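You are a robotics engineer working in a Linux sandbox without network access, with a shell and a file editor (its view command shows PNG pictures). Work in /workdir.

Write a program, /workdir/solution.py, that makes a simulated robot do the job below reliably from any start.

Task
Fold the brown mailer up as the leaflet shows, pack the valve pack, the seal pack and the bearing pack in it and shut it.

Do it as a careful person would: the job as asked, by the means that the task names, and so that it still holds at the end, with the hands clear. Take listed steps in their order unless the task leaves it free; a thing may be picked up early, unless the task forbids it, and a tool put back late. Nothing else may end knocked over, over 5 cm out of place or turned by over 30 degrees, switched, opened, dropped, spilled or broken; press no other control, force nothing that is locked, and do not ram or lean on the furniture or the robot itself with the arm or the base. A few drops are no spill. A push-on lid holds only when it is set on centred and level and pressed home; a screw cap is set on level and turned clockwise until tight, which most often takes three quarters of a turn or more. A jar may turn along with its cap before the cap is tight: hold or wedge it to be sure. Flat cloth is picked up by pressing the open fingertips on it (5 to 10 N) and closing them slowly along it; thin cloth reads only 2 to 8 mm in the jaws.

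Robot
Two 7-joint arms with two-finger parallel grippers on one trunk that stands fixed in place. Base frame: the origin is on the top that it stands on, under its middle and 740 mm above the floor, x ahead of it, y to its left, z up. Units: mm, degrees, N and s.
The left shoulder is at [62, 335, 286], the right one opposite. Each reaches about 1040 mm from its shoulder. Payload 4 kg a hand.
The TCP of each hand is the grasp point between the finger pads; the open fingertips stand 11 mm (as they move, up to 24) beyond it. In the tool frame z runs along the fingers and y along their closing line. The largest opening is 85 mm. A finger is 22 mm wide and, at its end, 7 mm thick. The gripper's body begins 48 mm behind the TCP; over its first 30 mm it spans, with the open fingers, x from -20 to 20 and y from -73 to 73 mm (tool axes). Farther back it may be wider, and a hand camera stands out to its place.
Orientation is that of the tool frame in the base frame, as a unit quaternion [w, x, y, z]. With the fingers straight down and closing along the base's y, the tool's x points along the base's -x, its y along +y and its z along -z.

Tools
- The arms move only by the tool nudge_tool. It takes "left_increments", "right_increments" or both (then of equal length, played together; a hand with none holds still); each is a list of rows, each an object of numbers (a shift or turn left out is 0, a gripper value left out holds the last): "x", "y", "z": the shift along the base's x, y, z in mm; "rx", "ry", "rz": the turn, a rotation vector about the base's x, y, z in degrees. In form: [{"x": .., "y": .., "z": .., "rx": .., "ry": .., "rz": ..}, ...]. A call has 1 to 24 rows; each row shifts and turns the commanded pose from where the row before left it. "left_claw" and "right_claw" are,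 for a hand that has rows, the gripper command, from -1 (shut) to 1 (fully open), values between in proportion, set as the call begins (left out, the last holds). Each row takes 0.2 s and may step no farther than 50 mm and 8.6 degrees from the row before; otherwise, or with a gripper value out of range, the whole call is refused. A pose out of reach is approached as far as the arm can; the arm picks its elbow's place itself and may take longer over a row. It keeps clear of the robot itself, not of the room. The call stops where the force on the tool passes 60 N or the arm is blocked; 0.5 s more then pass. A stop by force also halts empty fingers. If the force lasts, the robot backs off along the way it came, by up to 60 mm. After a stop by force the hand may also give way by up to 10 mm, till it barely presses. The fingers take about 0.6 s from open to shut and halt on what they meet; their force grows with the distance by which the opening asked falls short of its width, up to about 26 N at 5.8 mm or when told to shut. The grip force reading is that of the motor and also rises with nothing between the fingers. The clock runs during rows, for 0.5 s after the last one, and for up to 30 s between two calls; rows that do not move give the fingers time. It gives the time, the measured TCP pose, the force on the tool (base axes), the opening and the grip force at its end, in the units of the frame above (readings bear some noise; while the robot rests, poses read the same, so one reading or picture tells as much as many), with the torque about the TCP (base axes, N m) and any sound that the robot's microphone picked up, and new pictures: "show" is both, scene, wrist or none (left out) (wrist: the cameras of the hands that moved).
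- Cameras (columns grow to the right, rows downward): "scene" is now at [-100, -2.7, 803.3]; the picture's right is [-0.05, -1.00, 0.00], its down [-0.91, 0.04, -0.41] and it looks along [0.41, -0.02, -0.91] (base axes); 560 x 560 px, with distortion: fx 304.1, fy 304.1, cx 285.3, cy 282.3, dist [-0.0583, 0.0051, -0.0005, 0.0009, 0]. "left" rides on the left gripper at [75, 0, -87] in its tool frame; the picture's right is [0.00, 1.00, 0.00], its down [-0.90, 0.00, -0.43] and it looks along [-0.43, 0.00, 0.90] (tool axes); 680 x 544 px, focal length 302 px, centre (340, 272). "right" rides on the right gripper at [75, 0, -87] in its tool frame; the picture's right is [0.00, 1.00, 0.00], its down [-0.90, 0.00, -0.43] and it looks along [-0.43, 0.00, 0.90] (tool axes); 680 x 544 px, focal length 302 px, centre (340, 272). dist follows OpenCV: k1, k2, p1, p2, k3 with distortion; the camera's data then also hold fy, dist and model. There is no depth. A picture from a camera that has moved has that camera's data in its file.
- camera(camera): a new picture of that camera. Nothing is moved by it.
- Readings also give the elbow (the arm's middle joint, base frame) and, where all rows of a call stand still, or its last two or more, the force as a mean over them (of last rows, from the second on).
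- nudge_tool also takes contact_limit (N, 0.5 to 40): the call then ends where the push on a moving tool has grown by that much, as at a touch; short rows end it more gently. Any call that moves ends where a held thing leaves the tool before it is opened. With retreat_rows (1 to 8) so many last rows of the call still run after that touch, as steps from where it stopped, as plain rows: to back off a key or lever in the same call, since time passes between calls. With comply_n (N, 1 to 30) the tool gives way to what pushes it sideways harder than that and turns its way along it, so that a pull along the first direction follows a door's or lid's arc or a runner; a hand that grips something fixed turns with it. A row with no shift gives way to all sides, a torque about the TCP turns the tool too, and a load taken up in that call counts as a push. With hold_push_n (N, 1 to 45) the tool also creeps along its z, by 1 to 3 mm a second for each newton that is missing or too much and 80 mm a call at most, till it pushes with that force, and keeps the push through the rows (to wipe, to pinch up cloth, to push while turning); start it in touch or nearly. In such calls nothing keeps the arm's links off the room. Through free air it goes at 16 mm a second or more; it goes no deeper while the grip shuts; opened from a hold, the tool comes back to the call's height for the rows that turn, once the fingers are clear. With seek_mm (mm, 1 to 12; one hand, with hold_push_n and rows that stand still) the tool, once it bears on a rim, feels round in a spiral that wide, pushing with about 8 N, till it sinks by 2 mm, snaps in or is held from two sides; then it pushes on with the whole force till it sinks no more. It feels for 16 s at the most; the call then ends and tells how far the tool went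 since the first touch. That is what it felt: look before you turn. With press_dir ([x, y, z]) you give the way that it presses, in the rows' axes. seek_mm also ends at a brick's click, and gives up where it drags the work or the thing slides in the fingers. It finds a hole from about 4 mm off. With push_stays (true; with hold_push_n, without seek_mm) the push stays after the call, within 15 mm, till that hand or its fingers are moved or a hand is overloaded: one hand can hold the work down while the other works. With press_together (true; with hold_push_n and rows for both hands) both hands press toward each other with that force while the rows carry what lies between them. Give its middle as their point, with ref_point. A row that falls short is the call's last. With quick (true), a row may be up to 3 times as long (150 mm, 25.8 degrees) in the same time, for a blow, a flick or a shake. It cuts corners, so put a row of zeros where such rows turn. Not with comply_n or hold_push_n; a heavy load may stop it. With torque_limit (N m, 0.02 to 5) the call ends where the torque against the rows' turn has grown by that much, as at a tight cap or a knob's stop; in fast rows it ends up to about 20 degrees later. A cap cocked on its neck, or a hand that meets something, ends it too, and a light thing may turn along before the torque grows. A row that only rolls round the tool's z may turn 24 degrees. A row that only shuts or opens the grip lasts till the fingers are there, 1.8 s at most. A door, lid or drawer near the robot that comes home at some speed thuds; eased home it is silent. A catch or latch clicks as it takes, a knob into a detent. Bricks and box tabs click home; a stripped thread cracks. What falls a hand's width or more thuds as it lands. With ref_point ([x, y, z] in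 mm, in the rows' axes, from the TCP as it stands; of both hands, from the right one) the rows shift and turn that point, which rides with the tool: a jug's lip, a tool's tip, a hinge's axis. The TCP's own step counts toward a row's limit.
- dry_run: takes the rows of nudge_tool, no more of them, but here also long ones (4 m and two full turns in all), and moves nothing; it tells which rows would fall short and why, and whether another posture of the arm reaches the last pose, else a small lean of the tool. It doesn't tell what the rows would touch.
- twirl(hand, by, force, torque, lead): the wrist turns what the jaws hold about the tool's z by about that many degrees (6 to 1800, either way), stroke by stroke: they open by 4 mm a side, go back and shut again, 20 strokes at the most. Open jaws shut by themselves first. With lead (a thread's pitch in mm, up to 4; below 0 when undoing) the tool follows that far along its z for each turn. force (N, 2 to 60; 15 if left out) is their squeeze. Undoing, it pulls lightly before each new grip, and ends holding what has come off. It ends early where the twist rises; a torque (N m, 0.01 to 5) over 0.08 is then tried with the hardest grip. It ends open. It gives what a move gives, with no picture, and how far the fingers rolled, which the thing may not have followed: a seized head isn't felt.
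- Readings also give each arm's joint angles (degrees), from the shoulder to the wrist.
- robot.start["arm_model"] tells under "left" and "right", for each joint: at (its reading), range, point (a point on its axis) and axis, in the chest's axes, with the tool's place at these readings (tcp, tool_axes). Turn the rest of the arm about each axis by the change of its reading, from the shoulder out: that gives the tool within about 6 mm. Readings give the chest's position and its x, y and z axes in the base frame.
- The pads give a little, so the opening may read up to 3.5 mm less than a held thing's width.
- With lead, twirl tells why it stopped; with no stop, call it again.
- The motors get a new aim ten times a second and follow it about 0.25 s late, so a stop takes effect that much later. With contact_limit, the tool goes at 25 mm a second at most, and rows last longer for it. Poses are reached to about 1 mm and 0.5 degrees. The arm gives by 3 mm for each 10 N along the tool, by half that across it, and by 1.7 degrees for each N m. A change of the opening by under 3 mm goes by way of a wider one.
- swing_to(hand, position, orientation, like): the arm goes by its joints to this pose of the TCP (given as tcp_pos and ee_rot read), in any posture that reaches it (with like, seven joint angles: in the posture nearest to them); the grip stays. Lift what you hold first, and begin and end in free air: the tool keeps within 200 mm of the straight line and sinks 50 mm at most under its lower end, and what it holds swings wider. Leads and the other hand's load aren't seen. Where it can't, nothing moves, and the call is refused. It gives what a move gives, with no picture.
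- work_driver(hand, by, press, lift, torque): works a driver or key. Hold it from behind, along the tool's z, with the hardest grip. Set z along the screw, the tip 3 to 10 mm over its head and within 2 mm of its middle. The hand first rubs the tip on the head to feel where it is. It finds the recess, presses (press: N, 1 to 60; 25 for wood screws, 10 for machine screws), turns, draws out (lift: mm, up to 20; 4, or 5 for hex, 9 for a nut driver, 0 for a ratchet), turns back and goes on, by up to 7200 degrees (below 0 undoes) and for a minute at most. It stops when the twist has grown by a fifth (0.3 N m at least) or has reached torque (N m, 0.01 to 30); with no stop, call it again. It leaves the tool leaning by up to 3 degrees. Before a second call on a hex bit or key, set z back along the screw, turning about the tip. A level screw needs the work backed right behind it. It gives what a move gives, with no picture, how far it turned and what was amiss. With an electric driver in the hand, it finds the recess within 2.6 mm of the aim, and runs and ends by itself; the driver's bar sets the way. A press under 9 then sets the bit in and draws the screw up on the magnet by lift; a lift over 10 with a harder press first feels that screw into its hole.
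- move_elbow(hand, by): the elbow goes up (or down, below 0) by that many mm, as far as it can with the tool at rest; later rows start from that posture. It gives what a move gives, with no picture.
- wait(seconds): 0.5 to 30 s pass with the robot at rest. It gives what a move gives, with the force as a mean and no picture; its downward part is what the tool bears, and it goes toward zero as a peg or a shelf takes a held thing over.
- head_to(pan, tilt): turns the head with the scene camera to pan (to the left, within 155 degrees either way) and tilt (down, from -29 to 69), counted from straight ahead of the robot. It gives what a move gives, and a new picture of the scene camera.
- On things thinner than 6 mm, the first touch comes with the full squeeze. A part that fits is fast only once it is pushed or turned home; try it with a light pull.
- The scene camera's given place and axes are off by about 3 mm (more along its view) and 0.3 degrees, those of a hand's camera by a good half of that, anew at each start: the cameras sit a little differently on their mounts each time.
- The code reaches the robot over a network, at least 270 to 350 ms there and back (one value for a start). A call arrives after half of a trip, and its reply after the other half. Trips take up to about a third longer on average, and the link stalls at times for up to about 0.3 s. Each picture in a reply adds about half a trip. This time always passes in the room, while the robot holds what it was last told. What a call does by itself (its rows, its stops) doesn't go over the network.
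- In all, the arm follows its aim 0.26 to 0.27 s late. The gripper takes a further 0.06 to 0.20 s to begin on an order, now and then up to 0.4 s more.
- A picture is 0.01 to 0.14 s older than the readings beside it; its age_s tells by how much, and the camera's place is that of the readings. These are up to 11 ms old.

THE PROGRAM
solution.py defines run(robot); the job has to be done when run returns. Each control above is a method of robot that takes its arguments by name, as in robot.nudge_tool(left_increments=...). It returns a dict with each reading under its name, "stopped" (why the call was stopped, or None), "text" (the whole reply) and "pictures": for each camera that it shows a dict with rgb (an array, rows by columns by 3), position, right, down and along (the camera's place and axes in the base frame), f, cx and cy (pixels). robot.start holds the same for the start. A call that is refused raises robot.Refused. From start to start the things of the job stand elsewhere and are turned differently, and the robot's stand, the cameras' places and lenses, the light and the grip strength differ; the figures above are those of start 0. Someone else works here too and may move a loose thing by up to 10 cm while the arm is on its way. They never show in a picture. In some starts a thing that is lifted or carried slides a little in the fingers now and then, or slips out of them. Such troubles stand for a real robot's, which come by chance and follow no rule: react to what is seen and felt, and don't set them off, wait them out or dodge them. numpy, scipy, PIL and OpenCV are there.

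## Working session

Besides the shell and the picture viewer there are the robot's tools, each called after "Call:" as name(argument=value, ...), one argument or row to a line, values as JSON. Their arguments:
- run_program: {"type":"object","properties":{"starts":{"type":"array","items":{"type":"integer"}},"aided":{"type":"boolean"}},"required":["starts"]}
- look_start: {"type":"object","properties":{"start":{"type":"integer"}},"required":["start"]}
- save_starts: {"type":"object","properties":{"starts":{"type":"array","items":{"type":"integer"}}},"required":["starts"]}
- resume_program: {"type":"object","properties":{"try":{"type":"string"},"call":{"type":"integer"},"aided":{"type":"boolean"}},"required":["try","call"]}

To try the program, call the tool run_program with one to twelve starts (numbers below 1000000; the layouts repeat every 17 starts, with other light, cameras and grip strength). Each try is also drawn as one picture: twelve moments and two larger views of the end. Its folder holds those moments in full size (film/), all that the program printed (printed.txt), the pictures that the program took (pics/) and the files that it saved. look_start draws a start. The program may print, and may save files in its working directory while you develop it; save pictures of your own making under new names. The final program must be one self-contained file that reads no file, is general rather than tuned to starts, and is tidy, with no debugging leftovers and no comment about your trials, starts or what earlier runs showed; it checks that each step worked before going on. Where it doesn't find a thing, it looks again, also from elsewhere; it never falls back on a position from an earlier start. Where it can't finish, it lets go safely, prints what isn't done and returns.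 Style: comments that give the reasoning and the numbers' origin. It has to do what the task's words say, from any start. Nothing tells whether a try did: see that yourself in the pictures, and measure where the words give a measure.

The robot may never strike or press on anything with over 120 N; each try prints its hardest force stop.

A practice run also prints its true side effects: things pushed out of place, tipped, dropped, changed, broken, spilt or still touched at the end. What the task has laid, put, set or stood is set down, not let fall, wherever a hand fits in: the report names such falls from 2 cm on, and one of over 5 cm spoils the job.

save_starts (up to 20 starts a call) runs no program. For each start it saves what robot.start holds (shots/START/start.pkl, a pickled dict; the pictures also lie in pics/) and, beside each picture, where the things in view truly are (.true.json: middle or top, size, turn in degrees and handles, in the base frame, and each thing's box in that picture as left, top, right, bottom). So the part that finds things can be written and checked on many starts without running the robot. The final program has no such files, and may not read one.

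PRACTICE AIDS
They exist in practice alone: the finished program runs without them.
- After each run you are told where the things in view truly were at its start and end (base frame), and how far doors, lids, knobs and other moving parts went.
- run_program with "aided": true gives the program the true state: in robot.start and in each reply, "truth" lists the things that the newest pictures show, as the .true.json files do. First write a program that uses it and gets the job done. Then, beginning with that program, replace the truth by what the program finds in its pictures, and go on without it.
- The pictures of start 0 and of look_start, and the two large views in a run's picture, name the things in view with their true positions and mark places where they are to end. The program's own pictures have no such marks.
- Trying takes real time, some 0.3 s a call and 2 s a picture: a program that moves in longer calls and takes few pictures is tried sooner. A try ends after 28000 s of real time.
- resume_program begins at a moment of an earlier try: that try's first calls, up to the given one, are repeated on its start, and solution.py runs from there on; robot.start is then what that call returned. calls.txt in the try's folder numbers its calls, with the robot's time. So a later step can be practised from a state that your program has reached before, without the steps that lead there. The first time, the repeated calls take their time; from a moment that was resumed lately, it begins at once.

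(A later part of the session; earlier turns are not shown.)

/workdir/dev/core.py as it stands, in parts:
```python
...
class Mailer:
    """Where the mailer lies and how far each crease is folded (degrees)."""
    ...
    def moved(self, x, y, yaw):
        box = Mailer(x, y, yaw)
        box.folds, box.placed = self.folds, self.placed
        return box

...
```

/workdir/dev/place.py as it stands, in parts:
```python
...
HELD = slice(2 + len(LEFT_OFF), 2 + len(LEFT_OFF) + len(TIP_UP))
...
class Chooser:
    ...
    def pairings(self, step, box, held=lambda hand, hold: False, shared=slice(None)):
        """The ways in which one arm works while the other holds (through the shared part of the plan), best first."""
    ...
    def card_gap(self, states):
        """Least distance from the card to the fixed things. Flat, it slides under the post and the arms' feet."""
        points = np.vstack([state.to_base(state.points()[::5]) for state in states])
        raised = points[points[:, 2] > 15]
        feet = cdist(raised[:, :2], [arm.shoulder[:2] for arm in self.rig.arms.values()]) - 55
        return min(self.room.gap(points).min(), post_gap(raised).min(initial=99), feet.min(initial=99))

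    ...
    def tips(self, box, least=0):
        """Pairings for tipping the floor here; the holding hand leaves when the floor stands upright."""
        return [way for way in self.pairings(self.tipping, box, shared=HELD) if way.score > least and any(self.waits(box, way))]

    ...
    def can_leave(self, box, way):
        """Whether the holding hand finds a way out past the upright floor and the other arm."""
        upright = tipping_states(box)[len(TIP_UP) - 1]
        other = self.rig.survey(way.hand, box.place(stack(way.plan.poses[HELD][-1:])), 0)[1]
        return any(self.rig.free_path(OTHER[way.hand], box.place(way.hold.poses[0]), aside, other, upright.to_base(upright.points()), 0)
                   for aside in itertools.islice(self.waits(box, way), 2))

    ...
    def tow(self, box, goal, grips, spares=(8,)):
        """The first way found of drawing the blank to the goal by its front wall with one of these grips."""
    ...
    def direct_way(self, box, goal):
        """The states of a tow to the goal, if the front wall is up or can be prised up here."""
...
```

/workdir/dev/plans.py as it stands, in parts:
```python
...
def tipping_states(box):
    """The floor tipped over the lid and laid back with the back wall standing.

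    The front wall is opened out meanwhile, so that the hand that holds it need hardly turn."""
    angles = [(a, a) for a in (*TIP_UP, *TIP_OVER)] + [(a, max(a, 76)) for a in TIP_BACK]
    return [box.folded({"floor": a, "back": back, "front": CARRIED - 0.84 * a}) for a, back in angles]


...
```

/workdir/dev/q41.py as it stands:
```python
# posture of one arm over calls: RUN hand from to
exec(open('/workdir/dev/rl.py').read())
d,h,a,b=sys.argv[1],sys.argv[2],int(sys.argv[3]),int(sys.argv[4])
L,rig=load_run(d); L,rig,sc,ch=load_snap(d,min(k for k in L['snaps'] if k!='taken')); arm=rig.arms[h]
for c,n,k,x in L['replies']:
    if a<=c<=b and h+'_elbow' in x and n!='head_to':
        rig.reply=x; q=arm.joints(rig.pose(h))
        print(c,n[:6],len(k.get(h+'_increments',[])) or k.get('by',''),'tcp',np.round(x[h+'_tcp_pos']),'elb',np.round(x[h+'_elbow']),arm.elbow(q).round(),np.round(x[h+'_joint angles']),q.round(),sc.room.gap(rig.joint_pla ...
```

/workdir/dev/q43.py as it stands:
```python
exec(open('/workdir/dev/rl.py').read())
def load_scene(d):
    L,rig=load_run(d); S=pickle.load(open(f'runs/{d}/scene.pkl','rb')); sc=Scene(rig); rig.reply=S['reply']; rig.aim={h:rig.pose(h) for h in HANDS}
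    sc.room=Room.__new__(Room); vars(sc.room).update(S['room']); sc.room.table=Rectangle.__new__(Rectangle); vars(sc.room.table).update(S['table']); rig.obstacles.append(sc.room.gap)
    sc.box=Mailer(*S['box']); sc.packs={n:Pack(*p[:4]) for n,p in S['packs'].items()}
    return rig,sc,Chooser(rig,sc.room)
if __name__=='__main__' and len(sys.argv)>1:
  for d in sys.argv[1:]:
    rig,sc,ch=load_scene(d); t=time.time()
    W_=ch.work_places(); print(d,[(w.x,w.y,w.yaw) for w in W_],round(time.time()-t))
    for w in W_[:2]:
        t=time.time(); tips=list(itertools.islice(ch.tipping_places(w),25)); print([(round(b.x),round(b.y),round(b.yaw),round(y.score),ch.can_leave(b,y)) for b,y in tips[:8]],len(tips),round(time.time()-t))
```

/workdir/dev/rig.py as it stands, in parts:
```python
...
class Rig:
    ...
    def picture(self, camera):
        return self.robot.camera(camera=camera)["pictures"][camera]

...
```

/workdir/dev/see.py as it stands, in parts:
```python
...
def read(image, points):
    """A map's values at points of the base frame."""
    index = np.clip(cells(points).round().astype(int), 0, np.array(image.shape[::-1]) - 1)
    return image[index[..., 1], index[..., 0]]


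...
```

```bash
cd /workdir; cat > dev/q44.py <<'E'
sys_argv=__import__('sys').argv; d=sys_argv[1]; del sys_argv[1:]
exec(open('/workdir/dev/q43.py').read())
rig,sc,ch=load_scene(d); work=Mailer(305,0,90); states=tipping_states(work)[-7:]
t=time.time(); n=0; R=[]
for x,y,yaw in itertools.product(range(300,500,10),range(-480,441,20),range(15,166,10)):
    box=Mailer(x,y,yaw)
    way=[s.moved(x,y,yaw) for s in states]
    if ch.card_gap(way[1:2])<=0 or ch.card_gap(way)<=0: continue
    n+=1
    if tips:=ch.tips(box,-10): R.append((round(tips[0].score),x,y,yaw,round(ch.card_gap(way))))
print(n,len(R),time.time()-t)
for lo,hi in ((-500,-150),(-150,100),(100,260),(260,500)):
  print('y',lo,hi)
  for r in sorted([r for r in R if lo<=r[2]<hi],key=lambda r:-min(r[0],14)-min(r[4],14))[:7]:
    box=Mailer(*r[1:4]); print(r,[bool(ch.tow(states[-1].moved(*r[1:4]),work,ch.grips,(sp,))) for sp in (8,0)],ch.can_leave(box,ch.tips(box,-10)[0]),bool(ch.direct_way(sc.box,box)))
E
OMP_NUM_THREADS=1 timeout 570 python3 dev/q44.py 061_start108 & python3 - <<'E'
exec(open('/workdir/dev/q43.py').read())
rig,sc,ch=load_scene('061_start108'); st=tipping_states(Mailer(398,168,63))[-7:]
print(ch.card_gap(st),[round(w.score,1) for w in ch.pairings(ch.tipping,Mailer(398,168,63),shared=HELD)][:4])
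cv2.imwrite('pics/m.png',cv2.resize(picture(sc,[Mailer(305,0,90),st[-1],st[-1].moved(420,420,135)]),None,fx=1.6,fy=1.6)[...,::-1])
E
wait; grep -v '^    ' runs/058_start91/log.txt | cut -c1-170 | awk '/^places/,/^overfold/' | grep -v "search\|grasp"
```

```text
11.53467474873861 [np.float64(0.3)]
1847 333 56.97523760795593
y -500 -150
(15, 330, -480, 15, 12) [False, False] True False
(14, 320, -480, 15, 10) [False, False] True False
(14, 320, -460, 15, 6) [False, False] True False
(15, 330, -460, 15, 6) [False, False] True False
(16, 310, -200, 65, 3) [True, True] True False
(17, 340, -480, 15, 3) [False, False] True False
(14, 310, -460, 15, 2) [False, False] True False
y -150 100
y 100 260
(11, 340, 180, 105, 11) [True, True] True False
(11, 420, 240, 75, 8) [True, True] True False
(15, 330, 180, 105, 4) [True, True] True False
(8, 420, 200, 65, 9) [False, False] True False
(6, 410, 200, 65, 10) [True, True] True False
(6, 400, 180, 65, 8) [True, True] True False
(9, 410, 220, 75, 5) [True, True] True False
y 260 500
(18, 320, 400, 165, 17) [False, False] True False
(15, 320, 420, 165, 22) [False, False] True False
(15, 320, 440, 165, 17) [False, False] True False
(21, 330, 360, 155, 19) [False, False] True False
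(14, 330, 380, 155, 18) [False, False] True False
(18, 330, 400, 165, 26) [False, False] True False
(16, 330, 420, 165, 31) [False, False] True False
places [ 129. -138.  268.] [325  40  78] [398. 168.  63.] cpu 29
carry valve pack spare_places [10 26s]
  look[26 85s] (129,-137,268) shift 2 edges 342 stray 0.041 n2 cpu 0.3 
carry seal pack spare_places [26 85s]
  look[42 114s] (128,-138,268) shift 1 edges 322 stray 0.064 n5 cpu 3.4 
swing [42 114s]
  way[46 149s] 0 left lean(-0,-18,+u)@[170. 210.  16.] hold lean(-0,-36,+u)@[  0. -40.   8.]
  look[49 150s] (129,-137,268) shift 0 edges 206 stray 0.081 n7 cpu 5.2 
  look[54 161s] (128,-137,268) shift 0 edges 208 stray 0.053 n2 cpu 0.4 
  look[60 177s] (57,-90,370) shift 57 edges 232 stray 0.022 n4 cpu 0.8 
prise front [60 177s]
  way[72 207s] -11 right lean(28,-0,-v)@[  58. -148.   17.] hold lean(12,-0,+u)@[70. 52.  6.]
  look[75 208s] (58,-89,369) shift 2 edges 189 stray 0.035 n2 cpu 0.6 
  look[81 216s] (58,-89,369) shift 0 edges 206 stray 0.029 n2 cpu 0.4 
  look[90 229s] (56,-87,369) shift 5 edges 268 stray 0.016 n4 cpu 0.7 front=9
prise front [90 229s]
  way[92 234s] 2 right lean(28,-0,-v)@[  58. -148.   17.] hold lean(12,-0,+u)@[70. 52.  6.]
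  look[95 236s] (56,-87,369) shift 0 edges 218 stray 0.023 n2 cpu 0.4 front=9
  look[102 246s] (55,-86,368) shift 3 edges 241 stray 0.017 n2 cpu 0.7 front=56
haul [102 246s]
  look[107 254s] (55,-86,368) shift 1 edges 334 stray 0.029 n2 cpu 0.5 front=56
drag [109 259s]
  tip 2 left lean(30,-9,+u)@[ 65. -72.  37.] hold lean(-0,12,+u)@[-80. 150.   6.]
tip_floor [111 267s]
  look[114 269s] (396,167,423) shift 3 edges 305 stray 0.031 n2 cpu 0.7 front=81
  look[120 280s] (396,167,423) shift 1 edges 220 stray 0.016 n2 cpu 0.5 front=80
  look[132 312s] (396,170,423) shift 3 edges 305 stray 0.018 n2 cpu 0.6 back=66
  look[138 323s] (397,169,423) shift 1 edges 802 stray 0.016 n2 cpu 0.9 front=59 back=70
haul [138 323s]
  look[144 338s] (396,167,423) shift 2 edges 597 stray 0.021 n2 cpu 0.7 front=60
drag [146 343s]
  look[153 353s] (321,40,438) shift 5 edges 670 stray 0.025 n2 cpu 0.8 front=63
overfold [153 353s]
```

View /workdir/pics/m.png

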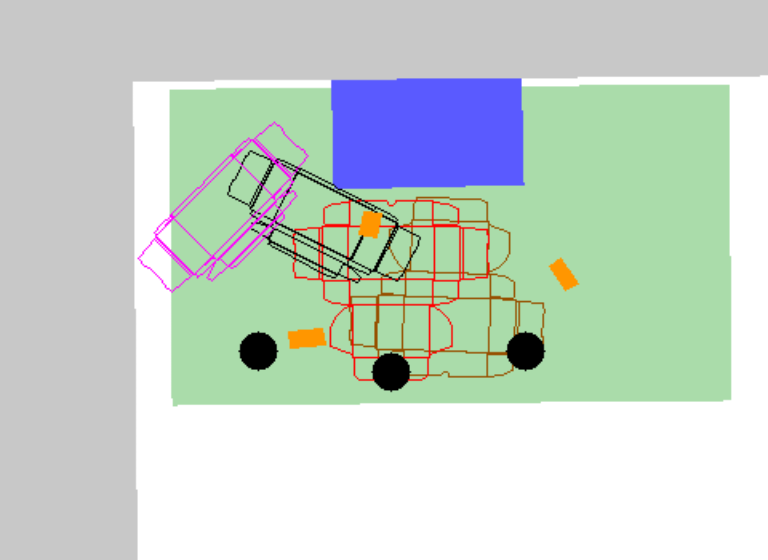

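```bash
cd /workdir; awk '/^prise front/,/^drag/' runs/061_start118/log.txt | cut -c1-190 | head -48; echo; awk '/^roll/,/!!/' runs/061_start105/log.txt | cut -c1-190| head -24; echo;  grep -B14 -A3 '!!' runs/061_start107/log.txt | cut -c1-190; sed -n '/^def front_grips/,/^def /p' dev/plans.py; grep -n "CARRY_JAWS\|^CARRIED" dev/plans.py | head -3
```

```text
prise front [27 88s]
    [28 97s] r[ -24. -149.   16.] F[-1.3 -0.1 -0.1] w0.1 l[-30.  51.  19.] F[-0.1  0.1  0.4] w0.0
    elbow [29 98s] right 51 -> 51 1.2s tool 0.1 
  way[29 98s] 4 right lean(-15,-0,-v)@[ -23. -148.   15.] hold lean(22,-0,+u)@[-30.  52.   8.]
  look[32 99s] (249,-282,110) shift 1 edges 274 stray 0.019 n2 cpu 0.8 
    [33 102s] l[-29.  52.   8.] F[ 0.3 -0.  -0.2] w0.0
    [34 104s] l[-33.  53.   6.] F[10.2 -1.4 31.4] w0.0
    [35 106s] l[-33.  53.   7.] F[ 3.9 -1.  33.5] w0.0
  look[38 107s] (249,-284,110) shift 2 edges 248 stray 0.018 n2 cpu 0.7 
    [39 111s] l[-31.  53.   7.] F[-0.1  3.2 34. ] w0.0
    [40 112s] r[ -23. -146.    1.] F[-0.2  0.2 -0.1] w0.1
    [41 114s] r[ -24. -140.    1.] F[  1.8 -11.4   4.7] w0.1
    [42 116s] r[ -25. -140.    1.] F[  3.7 -16.4   3. ] w0.1
    [43 120s] r[-26. -54.  60.] F[-3.8  2.  15.3] w0.1
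    [44 121s] r[-24. -75.  84.] F[ 0.4 -0.1  0. ] w0.1
  look[47 122s] (248,-285,110) shift 2 edges 285 stray 0.018 n2 cpu 0.8 front=56
haul [47 122s]
    [48 127s] l[-22.  47.   7.] F[-2.6  1.7  9.4] w0.0
    [49 128s] l[-17.  47.  14.] F[ 0.2 -0.6  0.8] w0.0
    [50 131s] r[-25. -73. 141.] F[-0.4  0.5 -0.8] w72.6 l[125. -49. 100.] F[-0.1 -0.2 -0.3] w0.0
    elbow [51 132s] right 49 -> 49 1.2s tool 0.2 
    elbow [52 134s] left 58 -> 58 1.2s tool 0.0 
    [53 135s] r[-26. -73. 140.] F[ 0.   0.3 -0.6] w72.6 l[144. -77. 105.] F[-0.1  0.8 -1. ] w0.0
    elbow [54 137s] right 49 -> 24 1.7s tool 0.2 
    elbow [55 138s] left 85 -> 43 1.6s tool 0.2 
    [56 139s] r[-26. -73. 141.] F[0.6 0.1 0.1] w72.6 l[ 156. -100.  114.] F[-0.5  0.2  0.1] w0.0
    elbow [57 141s] left 62 -> 14 1.7s tool 0.5 
    [58 147s] r[-31. -83.  87.] F[-0.6 -0.1 -0.2] w72.6 l[ 316. -377.  284.] F[-1.   0.1 -0.6] w0.0
    elbow [59 149s] right 49 -> 18 1.6s tool 0.1 
    elbow [60 151s] left 82 -> 17 2.0s tool 0.7 
    [61 155s] l[ 427. -369.  268.] F[-0.1 -1.   1.9] w0.0
  look[64 157s] (249,-278,110) shift 7 edges 272 stray 0.030 n2 cpu 0.7 front=56
    [65 160s] r[-30. -71.  40.] F[0.  0.3 0.4] w72.6
    [66 162s] r[-30. -67.  36.] F[-0.6  4.7 10.4] w7.5
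  !! Slip the fingers missed the card [66 162s]
    [67 163s] r[-30. -74.  83.] F[-0.8  0.5 -0.1] w37.8
  look[70 164s] (232,-283,109) shift 18 edges 279 stray 0.033 n2 cpu 0.8 front=56
haul [70 164s]
    [71 169s] r[-30. -80.  89.] F[-0.3 -0.3 -0.4] w72.1 l[ 422. -377.  265.] F[-0.1  0.1 -1. ] w0.0
  look[74 171s] (232,-283,109) shift 0 edges 295 stray 0.031 n2 cpu 0.8 front=57
    [75 174s] r[-31. -73.  41.] F[-0.3  0.2  0.4] w72.1
    [76 176s] r[-31. -69.  36.] F[1.2 4.4 8.9] w8.4
  !! Slip the fingers missed the card [76 176s]
    [77 177s] r[-32. -78.  84.] F[-0.4 -0.3 -0.6] w37.9
  look[80 179s] (216,-288,109) shift 18 edges 284 stray 0.033 n2 cpu 0.9 front=56
haul [80 179s]
    [81 184s] r[-31. -82.  90.] F[-0.7  0.   0.5] w71.9 l[ 424. -391.  266.] F[-0.4 -0.7 -0.1] w0.0
  look[84 185s] (216,-289,109) shift 0 edges 292 stray 0.031 n2 cpu 0.5 front=57

roll 1 [272 534s]
    [273 537s] l[50. -2. 12.] F[ 0.5 -0.7 -0.5] w0.0
    [275 546s] l[ 206. -157.  206.] F[ 0.6 -0.6  0.6] w44.9 r[-121.    5.   81.] F[-0.2 -0.5  1.2] w82.9
    [277 553s] l[ 227. -217.  192.] F[-0.5  0.3  0.3] w44.9
    [278 555s] l[187.  -8.  60.] F[ 0.6 -0.1  0.4] w44.9
  way[278 555s] 24 left lean(45,-8,-v)@[187.  -8.  59.] hold lean(-0,-0,+u)@[-102.    0.   48.]
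  look[281 556s] (343,-2,90) shift 2 edges 546 stray 0.017 n2 cpu 0.8 o+=46 i+=53 o-=50 i-=59~3
    [282 560s] l[192.  -9.  59.] F[-0.1  0.1 -0.8] w44.9 r[-118.    2.   82.] F[ 0.2  0.3 -0.2] w82.9
  way[282 560s] 28 left lean(45,-8,-v)@[192.  -8.  58.] hold lean(10,-0,+u)@[-102.    0.   48.]
  look[285 561s] (343,-2,90) shift 1 edges 510 stray 0.017 n2 cpu 0.9 o+=46 i+=52 o-=47
    [286 565s] r[-120.    3.   66.] F[-1.8 -0.3  6.1] w84.5
    [287 566s] r[-114.    1.   61.] F[-0.3 -0.3  5.1] w62.4
    [288 568s] r[-108.   -1.   55.] F[-0.3 -0.1  6.5] w44.4
    [289 569s] r[-104.   -2.   51.] F[-0.3 -0.4  6.1] w34.0
    [290 571s] r[-104.   -3.   50.] F[-1.8 -1.1 10.1] w34.0
  look[293 573s] (342,-1,90) shift 1 edges 378 stray 0.018 n2 cpu 1.0 front=92 back=91 o+=41 fe-=100~4 be-=101~4 o-=44
    [294 578s] l[ 98. -10.  56.] F[ 1.8 -2.8  0. ] w42.1
    [295 580s] l[91. 10. 34.] F[-2.2 -5.1 11.1] w45.8
    [296 582s] l[91. 11. 34.] F[-11.   -3.3  18.7] w42.8
    [297 584s] l[ 96. -10. 128.] F[-0.3 -0.   0.4] w85.2
    [298 586s] r[-107.    2.   55.] F[-0.9  0.2  6.3] w44.7
    [299 588s] r[-112.    3.   61.] F[ 0.2 -0.5  4. ] w63.2
    [300 589s] r[-119.    4.   65.] F[ 0.2 -0.1  4.9] w84.4
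    [301 591s] r[-118.    4.   83.] F[ 0.2 -1.1 -0.6] w83.0

    [319 631s] l[106.  10.  10.] F[-3.1  4.1 44.5] w10.1 heard: click, click
    [320 632s] l[105.  -3.  86.] F[-0.4 -0.6  0.6] w25.9
  look[323 634s] (301,236,66) shift 2 edges 294 stray 0.036 n2 cpu 0.4 fe+=90 be+=90 o+=90 t+=90 i+=90
roll -1 [323 634s]
    [324 643s] r[-160.  -10.  139.] F[ 0.2 -0.9 -0.4] w43.8 l[ 42. -10.  13.] F[ 0.3 -0.2  0.1] w0.0
    [325 644s] r[-201.   -8.   51.] F[-0.1  0.2  0.1] w43.8
  way[325 644s] 5 right lean(-45,-28,-v)@[-196.   -7.   57.] hold lean(12,-0,+u)@[ 45. -10.   6.]
  look[328 646s] (301,237,65) shift 1 edges 331 stray 0.019 n2 cpu 0.9 o-=45 i-=52~3
    [329 649s] l[ 45. -11.   6.] F[-0.5 -1.  -1.4] w0.0
    [330 651s] l[ 45. -11.   4.] F[-0.5  3.7 32.9] w0.0
  look[333 652s] (301,237,65) shift 0 edges 327 stray 0.017 n2 cpu 0.8 o-=45 i-=52
    [334 657s] r[-98.  -7.  61.] F[-15.9  -0.6  10.8] w48.2
    [335 659s] r[-97.   4.  30.] F[-18.1   4.5   7.3] w55.2
    [336 662s] r[-99. -14. 120.] F[-0.5 -0.2  0.5] w85.2
  !! Slip the inner wall has caught on something [336 662s]
  look[339 663s] (304,241,66) shift 7 edges 304 stray 0.016 n4 cpu 1.9 front=93 back=85 fe-=100~4 be-=100~4 o-=46 t-=36~5 i-=38~5
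roll -1 [339 663s]
    [340 670s] r[-182.   -7.   65.] F[ 0.4 -0.2  0.6] w44.4
def front_grips(box, states=()):
    """Grips on the front wall: the approach, the carrying pose, the poses of letting go, then those for these states."""
    carried = [box.folded({"front": a}) for a in (CARRIED, *LEFT_OFF)]
    return [plan._replace(opening=CARRY_JAWS) for plan in grips([*carried, *states], "front")]


def tipping_states(box):
396:CARRIED, LEFT_OFF, CARRY_JAWS = 80, (88, 96, 104, 112, 96, 80, 68), 72.0
404:    return [plan._replace(opening=CARRY_JAWS) for plan in grips([*carried, *states], "front")]
```

```bash
cd /workdir; awk '/^haul \[80/,/^overfold/' runs/061_start118/log.txt | cut -c1-170 | grep -v elbow | head -34; echo; for d in runs/0{58,61}_*; do echo -n "${d:5}: "; awk '/^haul/{h=1} h&&/look/{l=$0;getline a;getline b; if (a~/w7/&&b!~/look/){print substr(l,index(l,"front=")), b; exit}}' $d/log.txt | cut -c1-120 | tr -d '\n'; echo; done; sed -n '/^def rolls/,/^def /p' dev/plans.py
```

```text
haul [80 179s]
    [81 184s] r[-31. -82.  90.] F[-0.7  0.   0.5] w71.9 l[ 424. -391.  266.] F[-0.4 -0.7 -0.1] w0.0
  look[84 185s] (216,-289,109) shift 0 edges 292 stray 0.031 n2 cpu 0.5 front=57
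    [85 188s] r[-29. -72.  38.] F[0.3 0.2 0.7] w71.9
    [86 190s] r[-29. -67.  35.] F[-0.7  5.1 14.7] w6.0
  !! Slip the fingers missed the card [86 190s]
    [87 191s] r[-27. -75.  80.] F[0.  0.3 0.2] w37.9
  look[90 193s] (205,-292,109) shift 12 edges 227 stray 0.031 n2 cpu 0.6 front=59
haul [90 193s]
    [91 197s] r[-29. -81.  88.] F[ 0.8 -0.1  0.2] w72.2 l[ 424. -403.  265.] F[-0.1  1.  -0.6] w0.0
  look[94 199s] (203,-292,109) shift 2 edges 300 stray 0.032 n2 cpu 0.8 front=57
    [95 202s] r[-30. -74.  40.] F[0.  0.6 0.4] w72.2
    [96 204s] r[-30. -69.  35.] F[ 0.4  4.4 10.5] w8.1
  !! Slip the fingers missed the card [96 204s]
    [97 205s] r[-29. -80.  82.] F[-1.7  0.5 -0.6] w38.4
  look[100 206s] (196,-295,109) shift 8 edges 278 stray 0.030 n4 cpu 1.2 front=58
haul [100 206s]
    [101 212s] r[-30. -82.  90.] F[ 0.7 -0.5  0.7] w72.2 l[ 426. -412.  266.] F[-0.  -0.4  0.1] w0.0
  look[104 214s] (196,-296,109) shift 1 edges 287 stray 0.033 n2 cpu 0.5 front=57
    [105 217s] r[-29. -74.  39.] F[-0.5 -0.8  0.3] w72.2
    [106 219s] r[-29. -70.  35.] F[ 0.4  4.6 13.9] w4.2
drag [106 219s]
    [107 223s] r[-29. -72.  36.] F[-0.3  0.4  1.7] w3.4
  tip 21 right lean(-0,-10,+u)@[-30. -72.  35.] hold lean(-0,22,+v)@[ 45. 150.   8.]
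tip_floor [107 223s]
  look[110 225s] (389,-2,90) shift 3 edges 311 stray 0.036 n2 cpu 0.8 front=81
    [111 230s] l[ 44. 150.  18.] F[0.7 0.5 0.5] w0.0
  look[114 232s] (389,-3,90) shift 2 edges 212 stray 0.018 n2 cpu 0.8 front=84
    [115 235s] l[ 45. 150.  10.] F[-0.2  0.9  0.1] w0.0
    [116 237s] l[ 45. 149.   7.] F[ 1.   2.2 17.7] w0.0
    [117 240s] r[-27.  90. 168.] F[-2.  -1.3  9.1] w3.0
    [118 241s] r[-27.  90. 168.] F[-2.8 -1.5 13.7] w3.0
    [119 243s] l[ 45. 151.  20.] F[-0.2  0.1  0.3] w0.0
    [120 246s] l[177. 180. 260.] F[-0.   0.3  0.2] w0.0

058_start100: front=56     [79 185s] r[-28. -73.  38.] F[1.3 0.1 8.5] w2.7
058_start101: front=54     [61 133s] r[-29. -66.  36.] F[-0.5  6.2 18. ] w4.3
058_start85: front=56     [50 127s] r[-27. -70.  36.] F[ 0.8  1.5 12. ] w2.8
058_start86: front=57     [57 135s] l[ 29. -70.  37.] F[-1.1  1.3 10.5] w3.2
058_start87: front=58     [38 97s] l[ 28. -72.  36.] F[-0.7  1.1 10. ] w3.0
058_start88: front=57     [86 198s] l[ 30. -70.  33.] F[0.7 0.4 4.9] w2.7
058_start90: front=57     [86 184s] l[-30. -70.  37.] F[ 0.6  3.  16.3] w3.4
058_start91: front=56     [109 259s] l[ 65. -74.  37.] F[-0.1  0.7  9.6] w3.2
058_start92: front=58     [107 218s] r[-31. -69.  31.] F[ 0.3 -0.7  2. ] w2.8
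058_start95:   look[120 287s] (222,60,161) shift 1 edges 298 stray 0.130 n7 cpu 4.5      [122 296s] r[-31. -74.  37.] F[-0.6  0.4  8.
058_start96: front=55     [62 140s] l[ 27. -73.  37.] F[-2.1  0.7  8.2] w2.9
058_start98: front=57     [87 188s] l[-31. -72.  37.] F[ 0.7  1.7 13.5] w3.4
061_start102: front=57     [59 158s] r[-30. -71.  37.] F[-0.4  2.7 12.3] w3.2
061_start104: front=58     [40 111s] l[ 29. -73.  37.] F[-1.2  0.4  9.6] w3.0
061_start105: front=54     [74 180s] l[ 30. -70.  33.] F[-0.7  0.3  6.7] w2.8
061_start106: front=58     [44 117s] r[-29. -70.  34.] F[-1.5  2.3  7.9] w2.9
061_start107: front=57     [86 195s] l[-29. -70.  36.] F[ 0.5  4.6 14.5] w4.0
061_start108: 
061_start109: front=55     [101 218s] r[-30. -71.  31.] F[0.2 1.  1.5] w2.7
061_start111:   look[70 176s] (157,-6,110) shift 0 edges 308 stray 0.031 n2 cpu 0.4      [72 181s] r[-29. -71.  35.] F[ 0.   2.2 11.3]
061_start112: front=56     [98 240s] l[ 65. -70.  36.] F[ 1.9  3.1 15.4] w3.3
061_start115: front=57     [86 184s] l[-31. -70.  37.] F[-0.1  4.  14.1] w3.4
061_start116: front=56     [47 115s] l[ 27. -73.  37.] F[0.2 0.6 9.8] w2.9
061_start118: front=56     [66 162s] r[-30. -67.  36.] F[-0.6  4.7 10.4] w7.5
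def rolls(box, s):
    """An inner wall rolled over: the upper finger bends it in, then the jaws slide down over both walls and close.

    While it bends the wall, the finger keeps to one spot, 35 mm from the crease, and follows the
    way that the two creases take by themselves; sliding, it would drag the box along.
    The hand ends leaning along the wall, so that the edge of its palm can press the wall's top."""
    outer, roll = box.folds["outer", s], box.folds["top", s] + box.folds["inner", s]
    way = [(outer - 8, roll - 12), *((outer + share * (90 - outer), roll + share ** 1.8 * (92 - roll)) for share in BENDING)]
    lid = box.points(without=[n for n in PANELS if n not in ("lid", "tuck", ("wing", s))])
    wide, plans = ROLL_JAWS[0], []
    for first, last in itertools.product((-8, -16, -28), (-36, -40)):
        def astride(jaws, half, back):
            """Both fingertips on the V of the upright outer wall and the inner wall."""
            leg = (jaws / 2 - 3.15 - HINGE_W * cos(half)) / sin(half) if half else 50
            top = np.array([s * (FLOOR_U - 3.15 * cos(half)), 0, 65.2 + 3.15 * sin(half)])
            point = top + (leg * cos(half) - HINGE_W * sin(half)) * lean(s * half)[:, 2]
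            return put(point - (8 + 0.8 * (back - first)) * V, turn(V, s * half) @ lean(0, back, -V), reach(jaws) * W)

        axes, poses = astride(wide, CLOSING[0], first)[1], []
        tip = np.array([(x, -np.sign(s * axes[0, 1]) * (wide / 2 + y), reach(wide)) for x in (-PAD_X, PAD_X) for y in (0, PAD_T)])
        for state in (box.folded(side_folds(s, *folds)) for folds in way):
            normal = state.panel(("inner", s))[0][:, 2]
            depth = tip @ axes.T @ normal
            point = state.on(("inner", s), (s * (TOP_U + 35), -8, 0)) - (depth.max() - depth.mean()) * normal
            poses.append(put(point, axes, tip.mean(0)))
        poses += [astride(wide, half, back) for half, back in zip(CLOSING, np.linspace(first, last, len(CLOSING)))]
        poses += [astride(jaws, np.degrees(np.arcsin(max(jaws / 2 - 4.65, 0) / 46)).round(1), last) for jaws in ROLL_JAWS[1:]]
        if clears(poses, wide, [lid] * len(poses)) and above_table(poses, wide, 4):
            plans.append(Plan(poses, wide, abs(first + 8) / 6 + abs(last + 36) / 3))
    return plans


def tuck_holds(box):
```

```bash
cd /workdir; for s in 106 107 118 104 109; do echo "== $s"; grep -B2 'click' runs/061_start$s/log.txt | cut -c1-120 | tail -3; done; grep -B12 '!! flipped' runs/061_start102/log.txt | cut -c1-150; Q=1 python3 dev/q41.py 061_start102 right 196 216 | grep -v 'nudge_  tcp' | cut -c1-200; sed -n 1,30p dev/mock.py | cut -c1-220
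```

```text
== 106
    [283 548s] r[-100.   14.   20.] F[ 3.  -0.7 -0.5] w19.5
    [284 549s] r[-105.   14.   18.] F[2.7 0.2 5.1] w9.5
    [285 551s] r[-105.   13.   13.] F[-3.3  4.9 43.1] w9.5 heard: click, click
== 107
    [347 681s] r[-100.   -3.   20.] F[-2.8 -1.8  4.6] w22.4
    [348 683s] r[-105.   -3.   18.] F[-5.3 -3.2  9.7] w11.9
    [349 685s] r[-106.   -3.   14.] F[-16.   -2.9  41.7] w9.2 heard: click, click
== 118
    [346 642s] r[-99.  16.  22.] F[2.4 2.8 3.4] w22.1
    [347 644s] r[-105.   16.   19.] F[-2.   1.6  7.5] w9.3
    [348 647s] r[-105.   15.   14.] F[-7.4  6.5 43.7] w9.3 heard: click, click
== 104
    [289 555s] r[-105.   13.   17.] F[-1.3  5.8 44.6] w9.3
    [290 558s] r[-105.   14.   15.] F[-1.5  4.6 45.2] w9.3
    [291 560s] r[-104.   11.   10.] F[-2.9  5.7 44. ] w10.2 heard: click, click
== 109
    [355 649s] r[-105.   15.   17.] F[1.7 1.1 4.6] w9.1
    [356 651s] r[-105.   15.   17.] F[-2.8  6.  43.8] w9.1
    [357 654s] r[-105.   13.   12.] F[-3.6  5.4 44.4] w9.5 heard: click, click
  look[194 390s] (342,1,90) shift 1 edges 654 stray 0.020 n2 cpu 0.7 i+=55
    [195 393s] r[-44.  19.   9.] F[ 0.4 -0.2  0.5] w0.1
    [196 395s] r[-45.  19.   6.] F[-6.4  0.6 35.1] w0.1
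    [197 397s] r[-45.  19.   6.] F[ 2.2  0.8 34.8] w0.1
  look[200 398s] (342,1,90) shift 0 edges 549 stray 0.038 n2 cpu 0.6 
    [201 401s] l[195.   0.  28.] F[-0.6 -0.2 -0.1] w52.0
    [202 403s] l[193.   1.  26.] F[-3.7 -0.2  0.4] w2.8
    [203 407s] l[89.  1. 97.] F[2.8 0.8 2.5] w3.2
    [204 408s] l[146.   1.  82.] F[2.  1.6 2. ] w3.2
    [205 410s] l[136. -12. 126.] F[ 1.  -0.3 -0.7] w38.1
  look[208 411s] (342,1,90) shift 1 edges 452 stray 0.046 n2 cpu 0.9 o+=47 i+=54
prise i- [208 411s]
  !! flipped [208 411s] right [  0.8  45.9 -42.1 132.8 -71.8  -9.7 -46.4]
196 nudge_ 5 tcp [323. -53.  28.] elb [ 357. -328.  586.] [ 273. -199.  624.] [  2.  45. -41. 133. -74.  -9. -46.] [ 31.  36.  -0. 134. -98.  19. -24.] 467.0 
197 nudge_ 5 tcp [323. -53.  28.] elb [ 359. -334.  583.] [ 275. -201.  624.] [  1.  46. -42. 133. -72. -10. -46.] [ 31.  37.  -0. 134. -99.  19. -23.] 460.0 
209 nudge_ 1 tcp [324. -59.  38.] elb [ 315. -292.  616.] [ 266. -208.  632.] [ 10.  38. -27. 133. -78.   2. -43.] [ 30.  35.  -0. 133. -89.  19. -33.] 503.0 
210 move_e 40.67026335963055 tcp [323. -58.  38.] elb [ 303. -270.  622.] [ 266. -207.  632.] [ 15.  37. -21. 133. -86.   6. -36.] [ 31.  35.  -0. 133. -89.  19. -33.] 522.0 
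211 nudge_ 8 tcp [324. -52. 293.] elb [  76. -323.  708.] [  75. -321.  706.] [  30.    2.   -1.  112.  -24.   55. -108.] [  31.    2.   -0.  112.  -24.   55. -109.] 467.0 
212 move_e 63.56327671286533 tcp [324. -52. 293.] elb [  76. -323.  708.] [  75. -321.  706.] [  30.    2.   -1.  112.  -24.   55. -108.] [  31.    2.   -0.  112.  -24.   55. -109.] 467.0 
213 nudge_ 9 tcp [ 340. -256.   37.] elb [ 297. -254.  624.] [ 301. -281.  627.] [ 19.  36.  11. 122. -14.  38. -87.] [ 12.  36.  -0. 122.  -5.  37. -97.] 538.0 
# offline stand-in for the robot: kinematics only; vision is stubbed
import os, pickle, json, numpy as np
from scipy.spatial.transform import Rotation
os.chdir('/workdir')
class Mock:
    class Refused(Exception): pass
    def __init__(s,n,ns):
        s.ns=ns; s.start=pickle.load(open(f'/workdir/shots/{n}/start.pkl','rb')); s.t=0; s.calls=0
        s.d=pickle.load(open(f'data/scene{n}.pkl','rb')); s.start|=s.d['reply']; s.start.pop('truth',None)
        s.arms={h:ns['Arm'](s.start,h) for h in ('left','right')}
        s.P={}; s.w={'left':85,'right':85}
        for h in s.arms:
            w,x,y,z=s.start[h+'_ee_rot']; s.P[h]=(np.array(s.start[h+'_tcp_pos']),Rotation.from_quat([x,y,z,w]).as_matrix())
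    def reply(s,stopped=None):
        r=dict(s.start); r['stopped']=stopped; r['text']='click click'; r['time_s']=s.t; s.calls+=1; r['pictures']={}
        for h,(p,R) in s.P.items():
            x,y,z,w=Rotation.from_matrix(R).as_quat(); r[h+'_tcp_pos']=list(p); r[h+'_ee_rot']=[w,x,y,z]; r[h+'_gripper_width']=max(s.w[h],3)
            r[h+'_joint angles']=list(s.arms[h].joints(s.P[h])); r[h+'_elbow']=s.arms[h].elbow(s.arms[h].joints(s.P[h]))
        return r
    def nudge_tool(s,**k):
        n=0; worst={}
        for h in s.P:
            if h+'_claw' in k: s.w[h]=(k[h+'_claw']+1)*42.5
            n=max(n,len(k.get(h+'_increments',[])))
        assert 1<=n<=24
        stop=None
        if k.get('contact_limit',9)<4: n=max(1,int(n*(.6 if n<10 else .93))); stop='touch'
        for i in range(n):
            B={}
            for h in s.P:
```

```bash
cd /workdir; python3 dev/q41.py 061_start102 right 160 195 | grep -v 'nudge_  tcp' | cut -c1-300 | tail -12;  sed -n 30,90p dev/mock.py | cut -c1-260; grep -h elbow runs/061_*/log.txt | awk '{n++; if ($7>45) b++; if ($7>$5-8) u++} END{print n,b,u}'; grep -H elbow runs/061_*/log.txt | awk '$8>70' | cut -c6-100 | head -30
```

```text
167 nudge_ 24 tcp [351. -46.  42.] elb [ 242. -157.  624.] [ 239. -155.  624.] [ 45.  36.   1. 114.  -1.  30. -43.] [ 44.  37.  -0. 113.   0.  30. -44.] 636.0 []
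168 nudge_ 1 tcp [351. -46.  43.] elb [ 242. -157.  624.] [ 239. -155.  624.] [ 45.  36.   1. 114.  -1.  30. -43.] [ 44.  36.  -0. 113.   0.  30. -45.] 636.0 []
169 move_e 28.722968464948735 tcp [351. -46.  42.] elb [ 242. -157.  624.] [ 239. -155.  624.] [ 45.  36.   1. 114.  -1.  30. -43.] [ 44.  37.  -0. 113.   0.  30. -44.] 636.0 ['left hand out of reach, approached as far as the arm can: row 1']
174 nudge_ 1 tcp [352. -44.  27.] elb [ 251. -153.  614.] [ 248. -148.  615.] [ 44.  38.   1. 114.  -1.  28. -42.] [ 44.  38.  -0. 114.  -1.  28. -43.] 642.0 []
175 nudge_ 5 tcp [353. -44.  26.] elb [ 250. -149.  614.] [ 249. -147.  615.] [ 44.  39.   1. 114.  -1.  27. -42.] [ 44.  39.  -0. 114.  -1.  27. -43.] 643.0 []
176 nudge_ 5 tcp [353. -44.  26.] elb [ 251. -152.  618.] [ 248. -149.  616.] [ 44.  38.   0. 115.  -2.  26. -42.] [ 44.  38.  -0. 115.  -1.  26. -43.] 640.0 []
180 nudge_ 5 tcp [353. -44.  26.] elb [ 251. -149.  618.] [ 248. -147.  615.] [ 45.  38.   1. 114.  -1.  27. -43.] [ 44.  39.  -0. 114.  -0.  27. -44.] 644.0 []
188 nudge_ 1 tcp [348. -45.  33.] elb [ 242. -152.  619.] [ 241. -151.  620.] [ 45.  37.   1. 115.  -1.  28. -43.] [ 45.  37.  -0. 115.   0.  28. -45.] 640.0 []
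189 nudge_ 19 tcp [322. -55.  41.] elb [ 300. -266.  625.] [ 263. -208.  634.] [ 16.  36. -20. 132. -76.   8. -45.] [ 31.  34.  -0. 133. -85.  19. -38.] 525.0 []
190 move_e 34.957824163912505 tcp [322. -55.  40.] elb [ 300. -265.  624.] [ 264. -208.  633.] [ 16.  36. -20. 132. -76.   8. -45.] [ 31.  34.  -0. 133. -85.  19. -37.] 526.0 ['left hand out of reach, approached as far as the arm can: row 1']
191 move_e 34.80751644445684 tcp [322. -55.  40.] elb [ 300. -265.  624.] [ 264. -208.  633.] [ 16.  36. -20. 132. -76.   8. -45.] [ 31.  34.  -0. 133. -85.  19. -37.] 526.0 ['right hand out of reach, approached as far as the arm can: row 1']
195 nudge_ 1 tcp [324. -53.  31.] elb [ 340. -310.  599.] [ 271. -201.  626.] [  6.  42. -35. 132. -78.  -4. -42.] [ 31.  36.  -0. 133. -93.  19. -30.] 484.0 []
            for h in s.P:
                if h+'_increments' in k:
                    r=k[h+'_increments'][i]; d=np.array([r.get(a,0) for a in ('x','y','z','rx','ry','rz')])
                    assert np.linalg.norm(d[:3])<=50 and np.linalg.norm(d[3:])<=8.6
                    s.P[h]=(s.P[h][0]+d[:3],Rotation.from_rotvec(d[3:],degrees=True).as_matrix()@s.P[h][1])
                j=s.arms[h].joints(s.P[h])
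                sl=s.arms[h].slack(j)
                if sl<0: worst[h]=min(worst.get(h,(99,)),(round(sl),str(j.round())))
                B[h]=s.arms[h].balls(s.P[h],j,s.w[h])
                g=(s.ns['post_gap'](B[h][6:,:3])-B[h][6:,3]).min()
                if g<0: worst[h+' post']=min(worst.get(h+' post',(99,)),(round(g),))
            g=s.ns['ball_gap'](*B.values())
            if g<0: worst['arms']=min(worst.get('arms',(99,)),(round(g),))
        s.t+=n*.2+.9
        if worst: s.ns['say']('!! MOCK call',s.calls,worst,brief=True)
        return s.reply(stop)
    def move_elbow(s,**k): return s.reply()
    def wait(s,seconds): s.t+=seconds; return s.reply()
def build(n,log):
    src=''.join(open(f'dev/{f}.py').read() for f in 'core rig see scene plans place job'.split())
    ns={'MOCK':True,'LOG':log,'TAIL':99}; exec(compile(src,'solution.py','exec'),ns); m=Mock(n,ns); S=ns['Scene']; d=m.d
    def survey(sc):
        sc.room=ns['Room'].__new__(ns['Room']); vars(sc.room).update(d['room']); sc.room.table=ns['Rectangle'].__new__(ns['Rectangle']); vars(sc.room.table).update(d['table'])
        sc.box=ns['Mailer'](*d['box']); sc.packs={k:ns['Pack'](*p[:4]) for k,p in d['packs'].items()}; sc.rig.obstacles.append(sc.room.gap); sc.park()
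    def look(sc): m.t+=2.5; return sc.box
    def search(sc,name,last=None): m.t+=2.5; return last
    S.survey,S.look,S.search=survey,look,search
    R=ns['Rig']; w=R.width; J=ns['Job']; c=J.reach_over; held=[0]
    def reach_over(j,name,t): r=c(j,name,t); held[0]=r[1].jaws[0]; return r
    J.reach_over=reach_over; R.width=lambda r,h: held[0] if h in r.gripping and held[0] else w(r,h); cy=J.carry
    def carry(j,*a):
        try: return cy(j,*a)
        finally: held[0]=0
    J.carry=carry
    bite=[np.zeros(3)]; R.force=lambda r,h: np.array([0,0,34.]) if h in r.pressing else bite[0]; R.commanded=lambda r,h: r.pose(h)
    def brace(r,h,n,way,against=np.zeros(3)): bite[0]=-against/.45
    R.brace=brace; pr=J.prise
    def prise(j,p):
        pr(j,p); bite[0]=np.zeros(3)
    J.prise=prise
    def press_home(j,h,p): j.rig.stroke(h,[p]*2,0); j.clicks=2; return True
    J.press_home=press_home
    if os.path.exists('data/reh.pkl') and not os.environ.get('FRESH'):
        ns['rehearsal']=lambda:[(ns['Mailer'](0,0,0,f),ns['Step']([ns['Plan'](*p) for p in s[0]],[ns['Plan'](*p) for p in s[1]],g)) for f,s,g in pickle.load(open('data/reh.pkl','rb'))]
    exec(compile(open('dev/dbg.py').read(),'dbg.py','exec'),ns)
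    return ns,m
if __name__=='__main__':
    import sys
    os.makedirs('mock',exist_ok=True)
    for n in sys.argv[1:]:
        ns,m=build(int(n),f'mock/{n}.txt'); print('start',n,end=': '); ns['run'](m)
349 181 139
061_start102/log.txt:    elbow [12 63s] right 82 -> 72 1.2s tool 0.4 
061_start102/log.txt:    elbow [210 416s] right 98 -> 73 1.5s tool 1.0 
061_start104/log.txt:    elbow [47 128s] right 75 -> 75 1.2s tool 0.0 
061_start104/log.txt:    elbow [122 270s] right 80 -> 72 1.3s tool 0.1 
061_start104/log.txt:    elbow [143 308s] right 81 -> 81 0.0s tool 0.0 
061_start104/log.txt:    elbow [208 412s] left 78 -> 78 0.0s tool 0.0 
061_start105/log.txt:    elbow [174 377s] right 77 -> 77 0.0s tool 0.0 
061_start105/log.txt:    elbow [177 385s] left 73 -> 71 1.2s tool 0.2 
061_start105/log.txt:    elbow [204 428s] right 83 -> 76 1.3s tool 1.5 
061_start106/log.txt:    elbow [68 162s] left 82 -> 82 1.2s tool 0.2 
061_start106/log.txt:    elbow [71 166s] left 111 -> 111 2.3s tool 0.1 
061_start107/log.txt:    elbow [93 210s] left 72 -> 72 0.0s tool 0.0 
061_start107/log.txt:    elbow [176 373s] right 83 -> 78 1.3s tool 0.5 
061_start107/log.txt:    elbow [179 386s] right 162 -> 149 11.6s tool 0.5 
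061_start107/log.txt:    elbow [181 392s] right 169 -> 79 4.4s tool 0.5 
061_start107/log.txt:    elbow [197 418s] right 255 -> 78 8.1s tool 0.1 
061_start107/log.txt:    elbow [274 545s] right 79 -> 71 1.3s tool 0.2 
061_start107/log.txt:    elbow [440 865s] right 86 -> 86 0.0s tool 0.0 
061_start109/log.txt:    elbow [72 178s] right 78 -> 72 1.2s tool 1.0 
061_start109/log.txt:    elbow [121 257s] left 74 -> 74 1.2s tool 0.4 
061_start109/log.txt:    elbow [165 345s] left 80 -> 76 1.3s tool 0.2 
061_start111/log.txt:    elbow [94 220s] left 95 -> 94 2.2s tool 0.3 
061_start111/log.txt:    elbow [101 229s] left 81 -> 80 1.1s tool 0.5 
061_start111/log.txt:    elbow [361 680s] right 71 -> 71 0.0s tool 0.0 
061_start112/log.txt:    elbow [45 132s] right 78 -> 73 1.2s tool 0.3 
061_start112/log.txt:    elbow [188 414s] right 75 -> 75 0.0s tool 0.0 
061_start112/log.txt:    elbow [222 471s] left 72 -> 72 1.3s tool 0.2 
061_start116/log.txt:    elbow [28 80s] right 71 -> 71 0.0s tool 0.0 
061_start116/log.txt:    elbow [53 129s] right 82 -> 77 1.2s tool 1.2 
061_start116/log.txt:    elbow [55 133s] right 91 -> 75 1.4s tool 0.9 
```

```bash
cd /workdir; Q=1 python3 dev/q41.py 061_start107 right 171 206 | grep -v 'nudge_  tcp' | cut -c1-200;  Q=1 python3 dev/q41.py 061_start115 right 169 191 | grep -v 'nudge_  tcp' | cut -c1-200; sed -n '/^def ear_sweeps/,/^def /p' dev/plans.py
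```

```text
174 nudge_ 1 tcp [291. 190.  27.] elb [231. -43. 543.] [195. -27. 545.] [ 60.  53. -10.  79.  11.  49.  82.] [66. 52. -0. 80. -0. 48. 90.] 353.0 
175 nudge_ 21 tcp [156.  88. 147.] elb [ 209. -243.  668.] [ 137. -203.  679.] [ 32.  25. -34. 130. -59.  13.  58.] [ 59.  21.  -0. 130. -76.  27.  73.] 225.0 
176 move_e 36.0710661414588 tcp [156.  88. 147.] elb [ 203. -243.  673.] [ 136. -203.  680.] [ 34.  24. -32. 130. -62.  14.  60.] [ 59.  21.  -0. 130. -77.  26.  74.] 230.0 
177 nudge_ 1 tcp [155.  90. 109.] elb [ 297. -236.  618.] [ 157. -166.  661.] [ 23.  38. -50. 131. -68.  -4.  70.] [ 59.  27.  -0. 133. -95.  26.  93.] 167.0 
178 move_e 68.39887150233051 tcp [155.  90. 109.] elb [ 286. -232.  628.] [ 157. -167.  661.] [ 25.  36. -47. 131. -32.  -1.  33.] [ 59.  27.  -0. 132. -94.  25.  92.] 179.0 
179 move_e 58.074656696164084 tcp [155.  90. 109.] elb [ 286. -232.  628.] [ 157. -167.  661.] [ 25.  36. -47. 131. -32.  -1.  33.] [ 59.  27.  -0. 132. -94.  25.  92.] 179.0 
180 nudge_ 1 tcp [144. 110.  71.] elb [ 316. -188.  587.] [ 169. -120.  634.] [ 30.  45. -46. 130. -30. -10.  33.] [  63.   34.   -0.  131. -110.   26.  106.] 188.0 
181 move_e 71.453235279679 tcp [144. 110.  72.] elb [ 238. -153.  622.] [ 168. -120.  634.] [ 46.  37. -23. 131.  54. -14. -54.] [  63.   34.   -0.  131. -111.   26.  107.] 268.0 
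182 nudge_ 1 tcp [142. 118.  59.] elb [ 229. -134.  616.] [ 171. -105.  623.] [ 51.  38. -17. 130.  53. -17. -55.] [  64.   37.   -0.  130. -114.   26.  110.] 291.0 
183 move_e 32.259828708203486 tcp [142. 118.  59.] elb [ 228. -131.  617.] [ 171. -105.  623.] [ 51.  38. -17. 130.  53. -17. -55.] [  64.   37.   -0.  131. -115.   26.  111.] 291.0 
192 nudge_ 11 tcp [241. 186.  53.] elb [ 416. -193.  466.] [226. -79. 581.] [ 22.  66. -64.  96.  50.  40. -32.] [ 57.  46.  -0.  98. -45.  37.  45.] 116.0 
193 nudge_ 3 tcp [215. 123.  64.] elb [ 407. -234.  502.] [ 212. -113.  613.] [ 17.  60. -64. 110.  52.  33. -38.] [ 55.  39.  -0. 111. -52.  33.  55.] 92.0 
197 move_e 137.8789629010829 tcp [215. 124.  64.] elb [ 277. -155.  603.] [ 213. -113.  612.] [ 40.  42. -21. 110. -28.  25.  35.] [ 55.  39.  -0. 111. -52.  34.  55.] 241.0 
198 nudge_ 23 tcp [334.  48.  49.] elb [ 278. -150.  596.] [ 221. -109.  606.] [ 41.  42. -19. 101.  20.  40.  85.] [ 54.  40.  -0. 102.  -0.  38. 103.] 247.0 
199 move_e 35.206765560264216 tcp [334.  48.  49.] elb [ 271. -144.  598.] [ 221. -110.  606.] [ 43.  42. -17. 101.  18.  39.  87.] [ 54.  40.  -0. 102.  -0.  38. 103.] 253.0 
203 nudge_ 11 tcp [309. 157.  60.] elb [248. -79. 567.] [199. -56. 573.] [ 54.  48. -16.  83.  16.  51.  81.] [63. 47. -0. 83.  0. 50. 93.] 313.0 
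204 nudge_ 3 tcp [285.  84.  65.] elb [ 238. -124.  606.] [186. -97. 613.] [ 50.  41. -17. 100.  17.  42.  80.] [ 62.  39.  -0. 100.   0.  41.  95.] 291.0 
169 nudge_ 1 tcp [330. 187.  27.] elb [224. -34. 536.] [216. -30. 536.] [62. 54. -1. 76.  1. 50. 94.] [62. 53. -0. 76. -0. 50. 94.] 361.0 
170 nudge_ 1 tcp [329. 186.  39.] elb [221. -39. 543.] [214. -34. 543.] [62. 52. -1. 76.  1. 52. 94.] [62. 52. -0. 76. -0. 52. 94.] 359.0 
171 nudge_ 24 tcp [181. 124.  56.] elb [ 383. -213.  529.] [ 194. -108.  618.] [ 21.  55. -56. 126. -66. -18.  75.] [  59.   38.   -0.  127. -107.   26.  106.] 122.0 
172 move_e 113.44028405113147 tcp [181. 124.  55.] elb [ 285. -163.  597.] [ 194. -107.  617.] [ 38.  43. -29. 126.  46.  -9. -42.] [  59.   38.   -0.  127. -107.   26.  106.] 225.0 
173 move_e 45.104224007048174 tcp [181. 124.  55.] elb [ 252. -143.  612.] [ 194. -107.  617.] [ 46.  40. -18. 126.  65. -16. -64.] [  59.   38.   -0.  127. -108.   26.  106.] 266.0 
184 nudge_ 11 tcp [256. 126.  73.] elb [ 423. -268.  488.] [ 225. -127.  615.] [ 11.  62. -68. 110.  61.  34. -41.] [ 51.  38.  -0. 111. -57.  32.  62.] 55.0 
188 move_e 151.09769012713173 tcp [258. 126.  73.] elb [ 248. -148.  613.] [ 226. -128.  616.] [ 46.  39.  -7. 111. -51.  29.  58.] [ 51.  38.  -0. 111. -57.  32.  62.] 265.0 
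190 nudge_ 21 tcp [372.  42.  54.] elb [ 254. -161.  620.] [ 231. -143.  622.] [ 43.  37.  -7. 110.   1.  21. 109.] [ 48.  37.  -0. 110. -11.  21. 119.] 252.0 
def ear_sweeps(box, name, s):
    """An ear swept to 150 degrees, from where it springs back to about 80.

    The finger starts at the ear's end, clear of the lid's wing, and ends low
    down, where it has little leverage on the wall. One that leans across the
    ear hooks over its top edge, and so starts higher."""
    k = 1 if name == "back ear" else -1
    angles = np.array([min(box.folds[name, s], 0) - 7, *range(10, 151, 20), 120, 90, 66])
    plans = []
    for first, last in [(0, 0), (-12, -12), (-24, -24), (-30, -30), (-24, -14), (12, 12), (12 * k, 0), (0, -14)]:
        places = np.column_stack([s * (WALL_U + np.interp(angles, (0, 20, 60), (61, 56, 46))),
                                  k * (FLOOR_V + np.interp(angles, (20, 110), (46 if first * k < -20 else 37, 24)))])
        leans = [((out, first), (late, last), abs(out - 15) / 10 + abs(first - last) / 8 + abs(last) / 8)
                 for out, late in [(0, 0), (12, 12), (24, 12), (36, 24)]]
        plans += sweeps(box, (name, s), angles, places, leans)
    # A wing that is brushed stays bent and is in the way later; the back wall that bears it rises a little in the sweep.
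    wing = np.vstack([box.folded({"back": box.folds["back"] + more}).on(("wing", s), PANEL_POINTS["wing", s]) for more in (-3, 5)])
    return [plan._replace(cost=plan.cost + max(12 - min(hand_gap(pose, 0, wing) for pose in plan.poses), 0)) for plan in plans]


def wing_sweeps(box, s):
```

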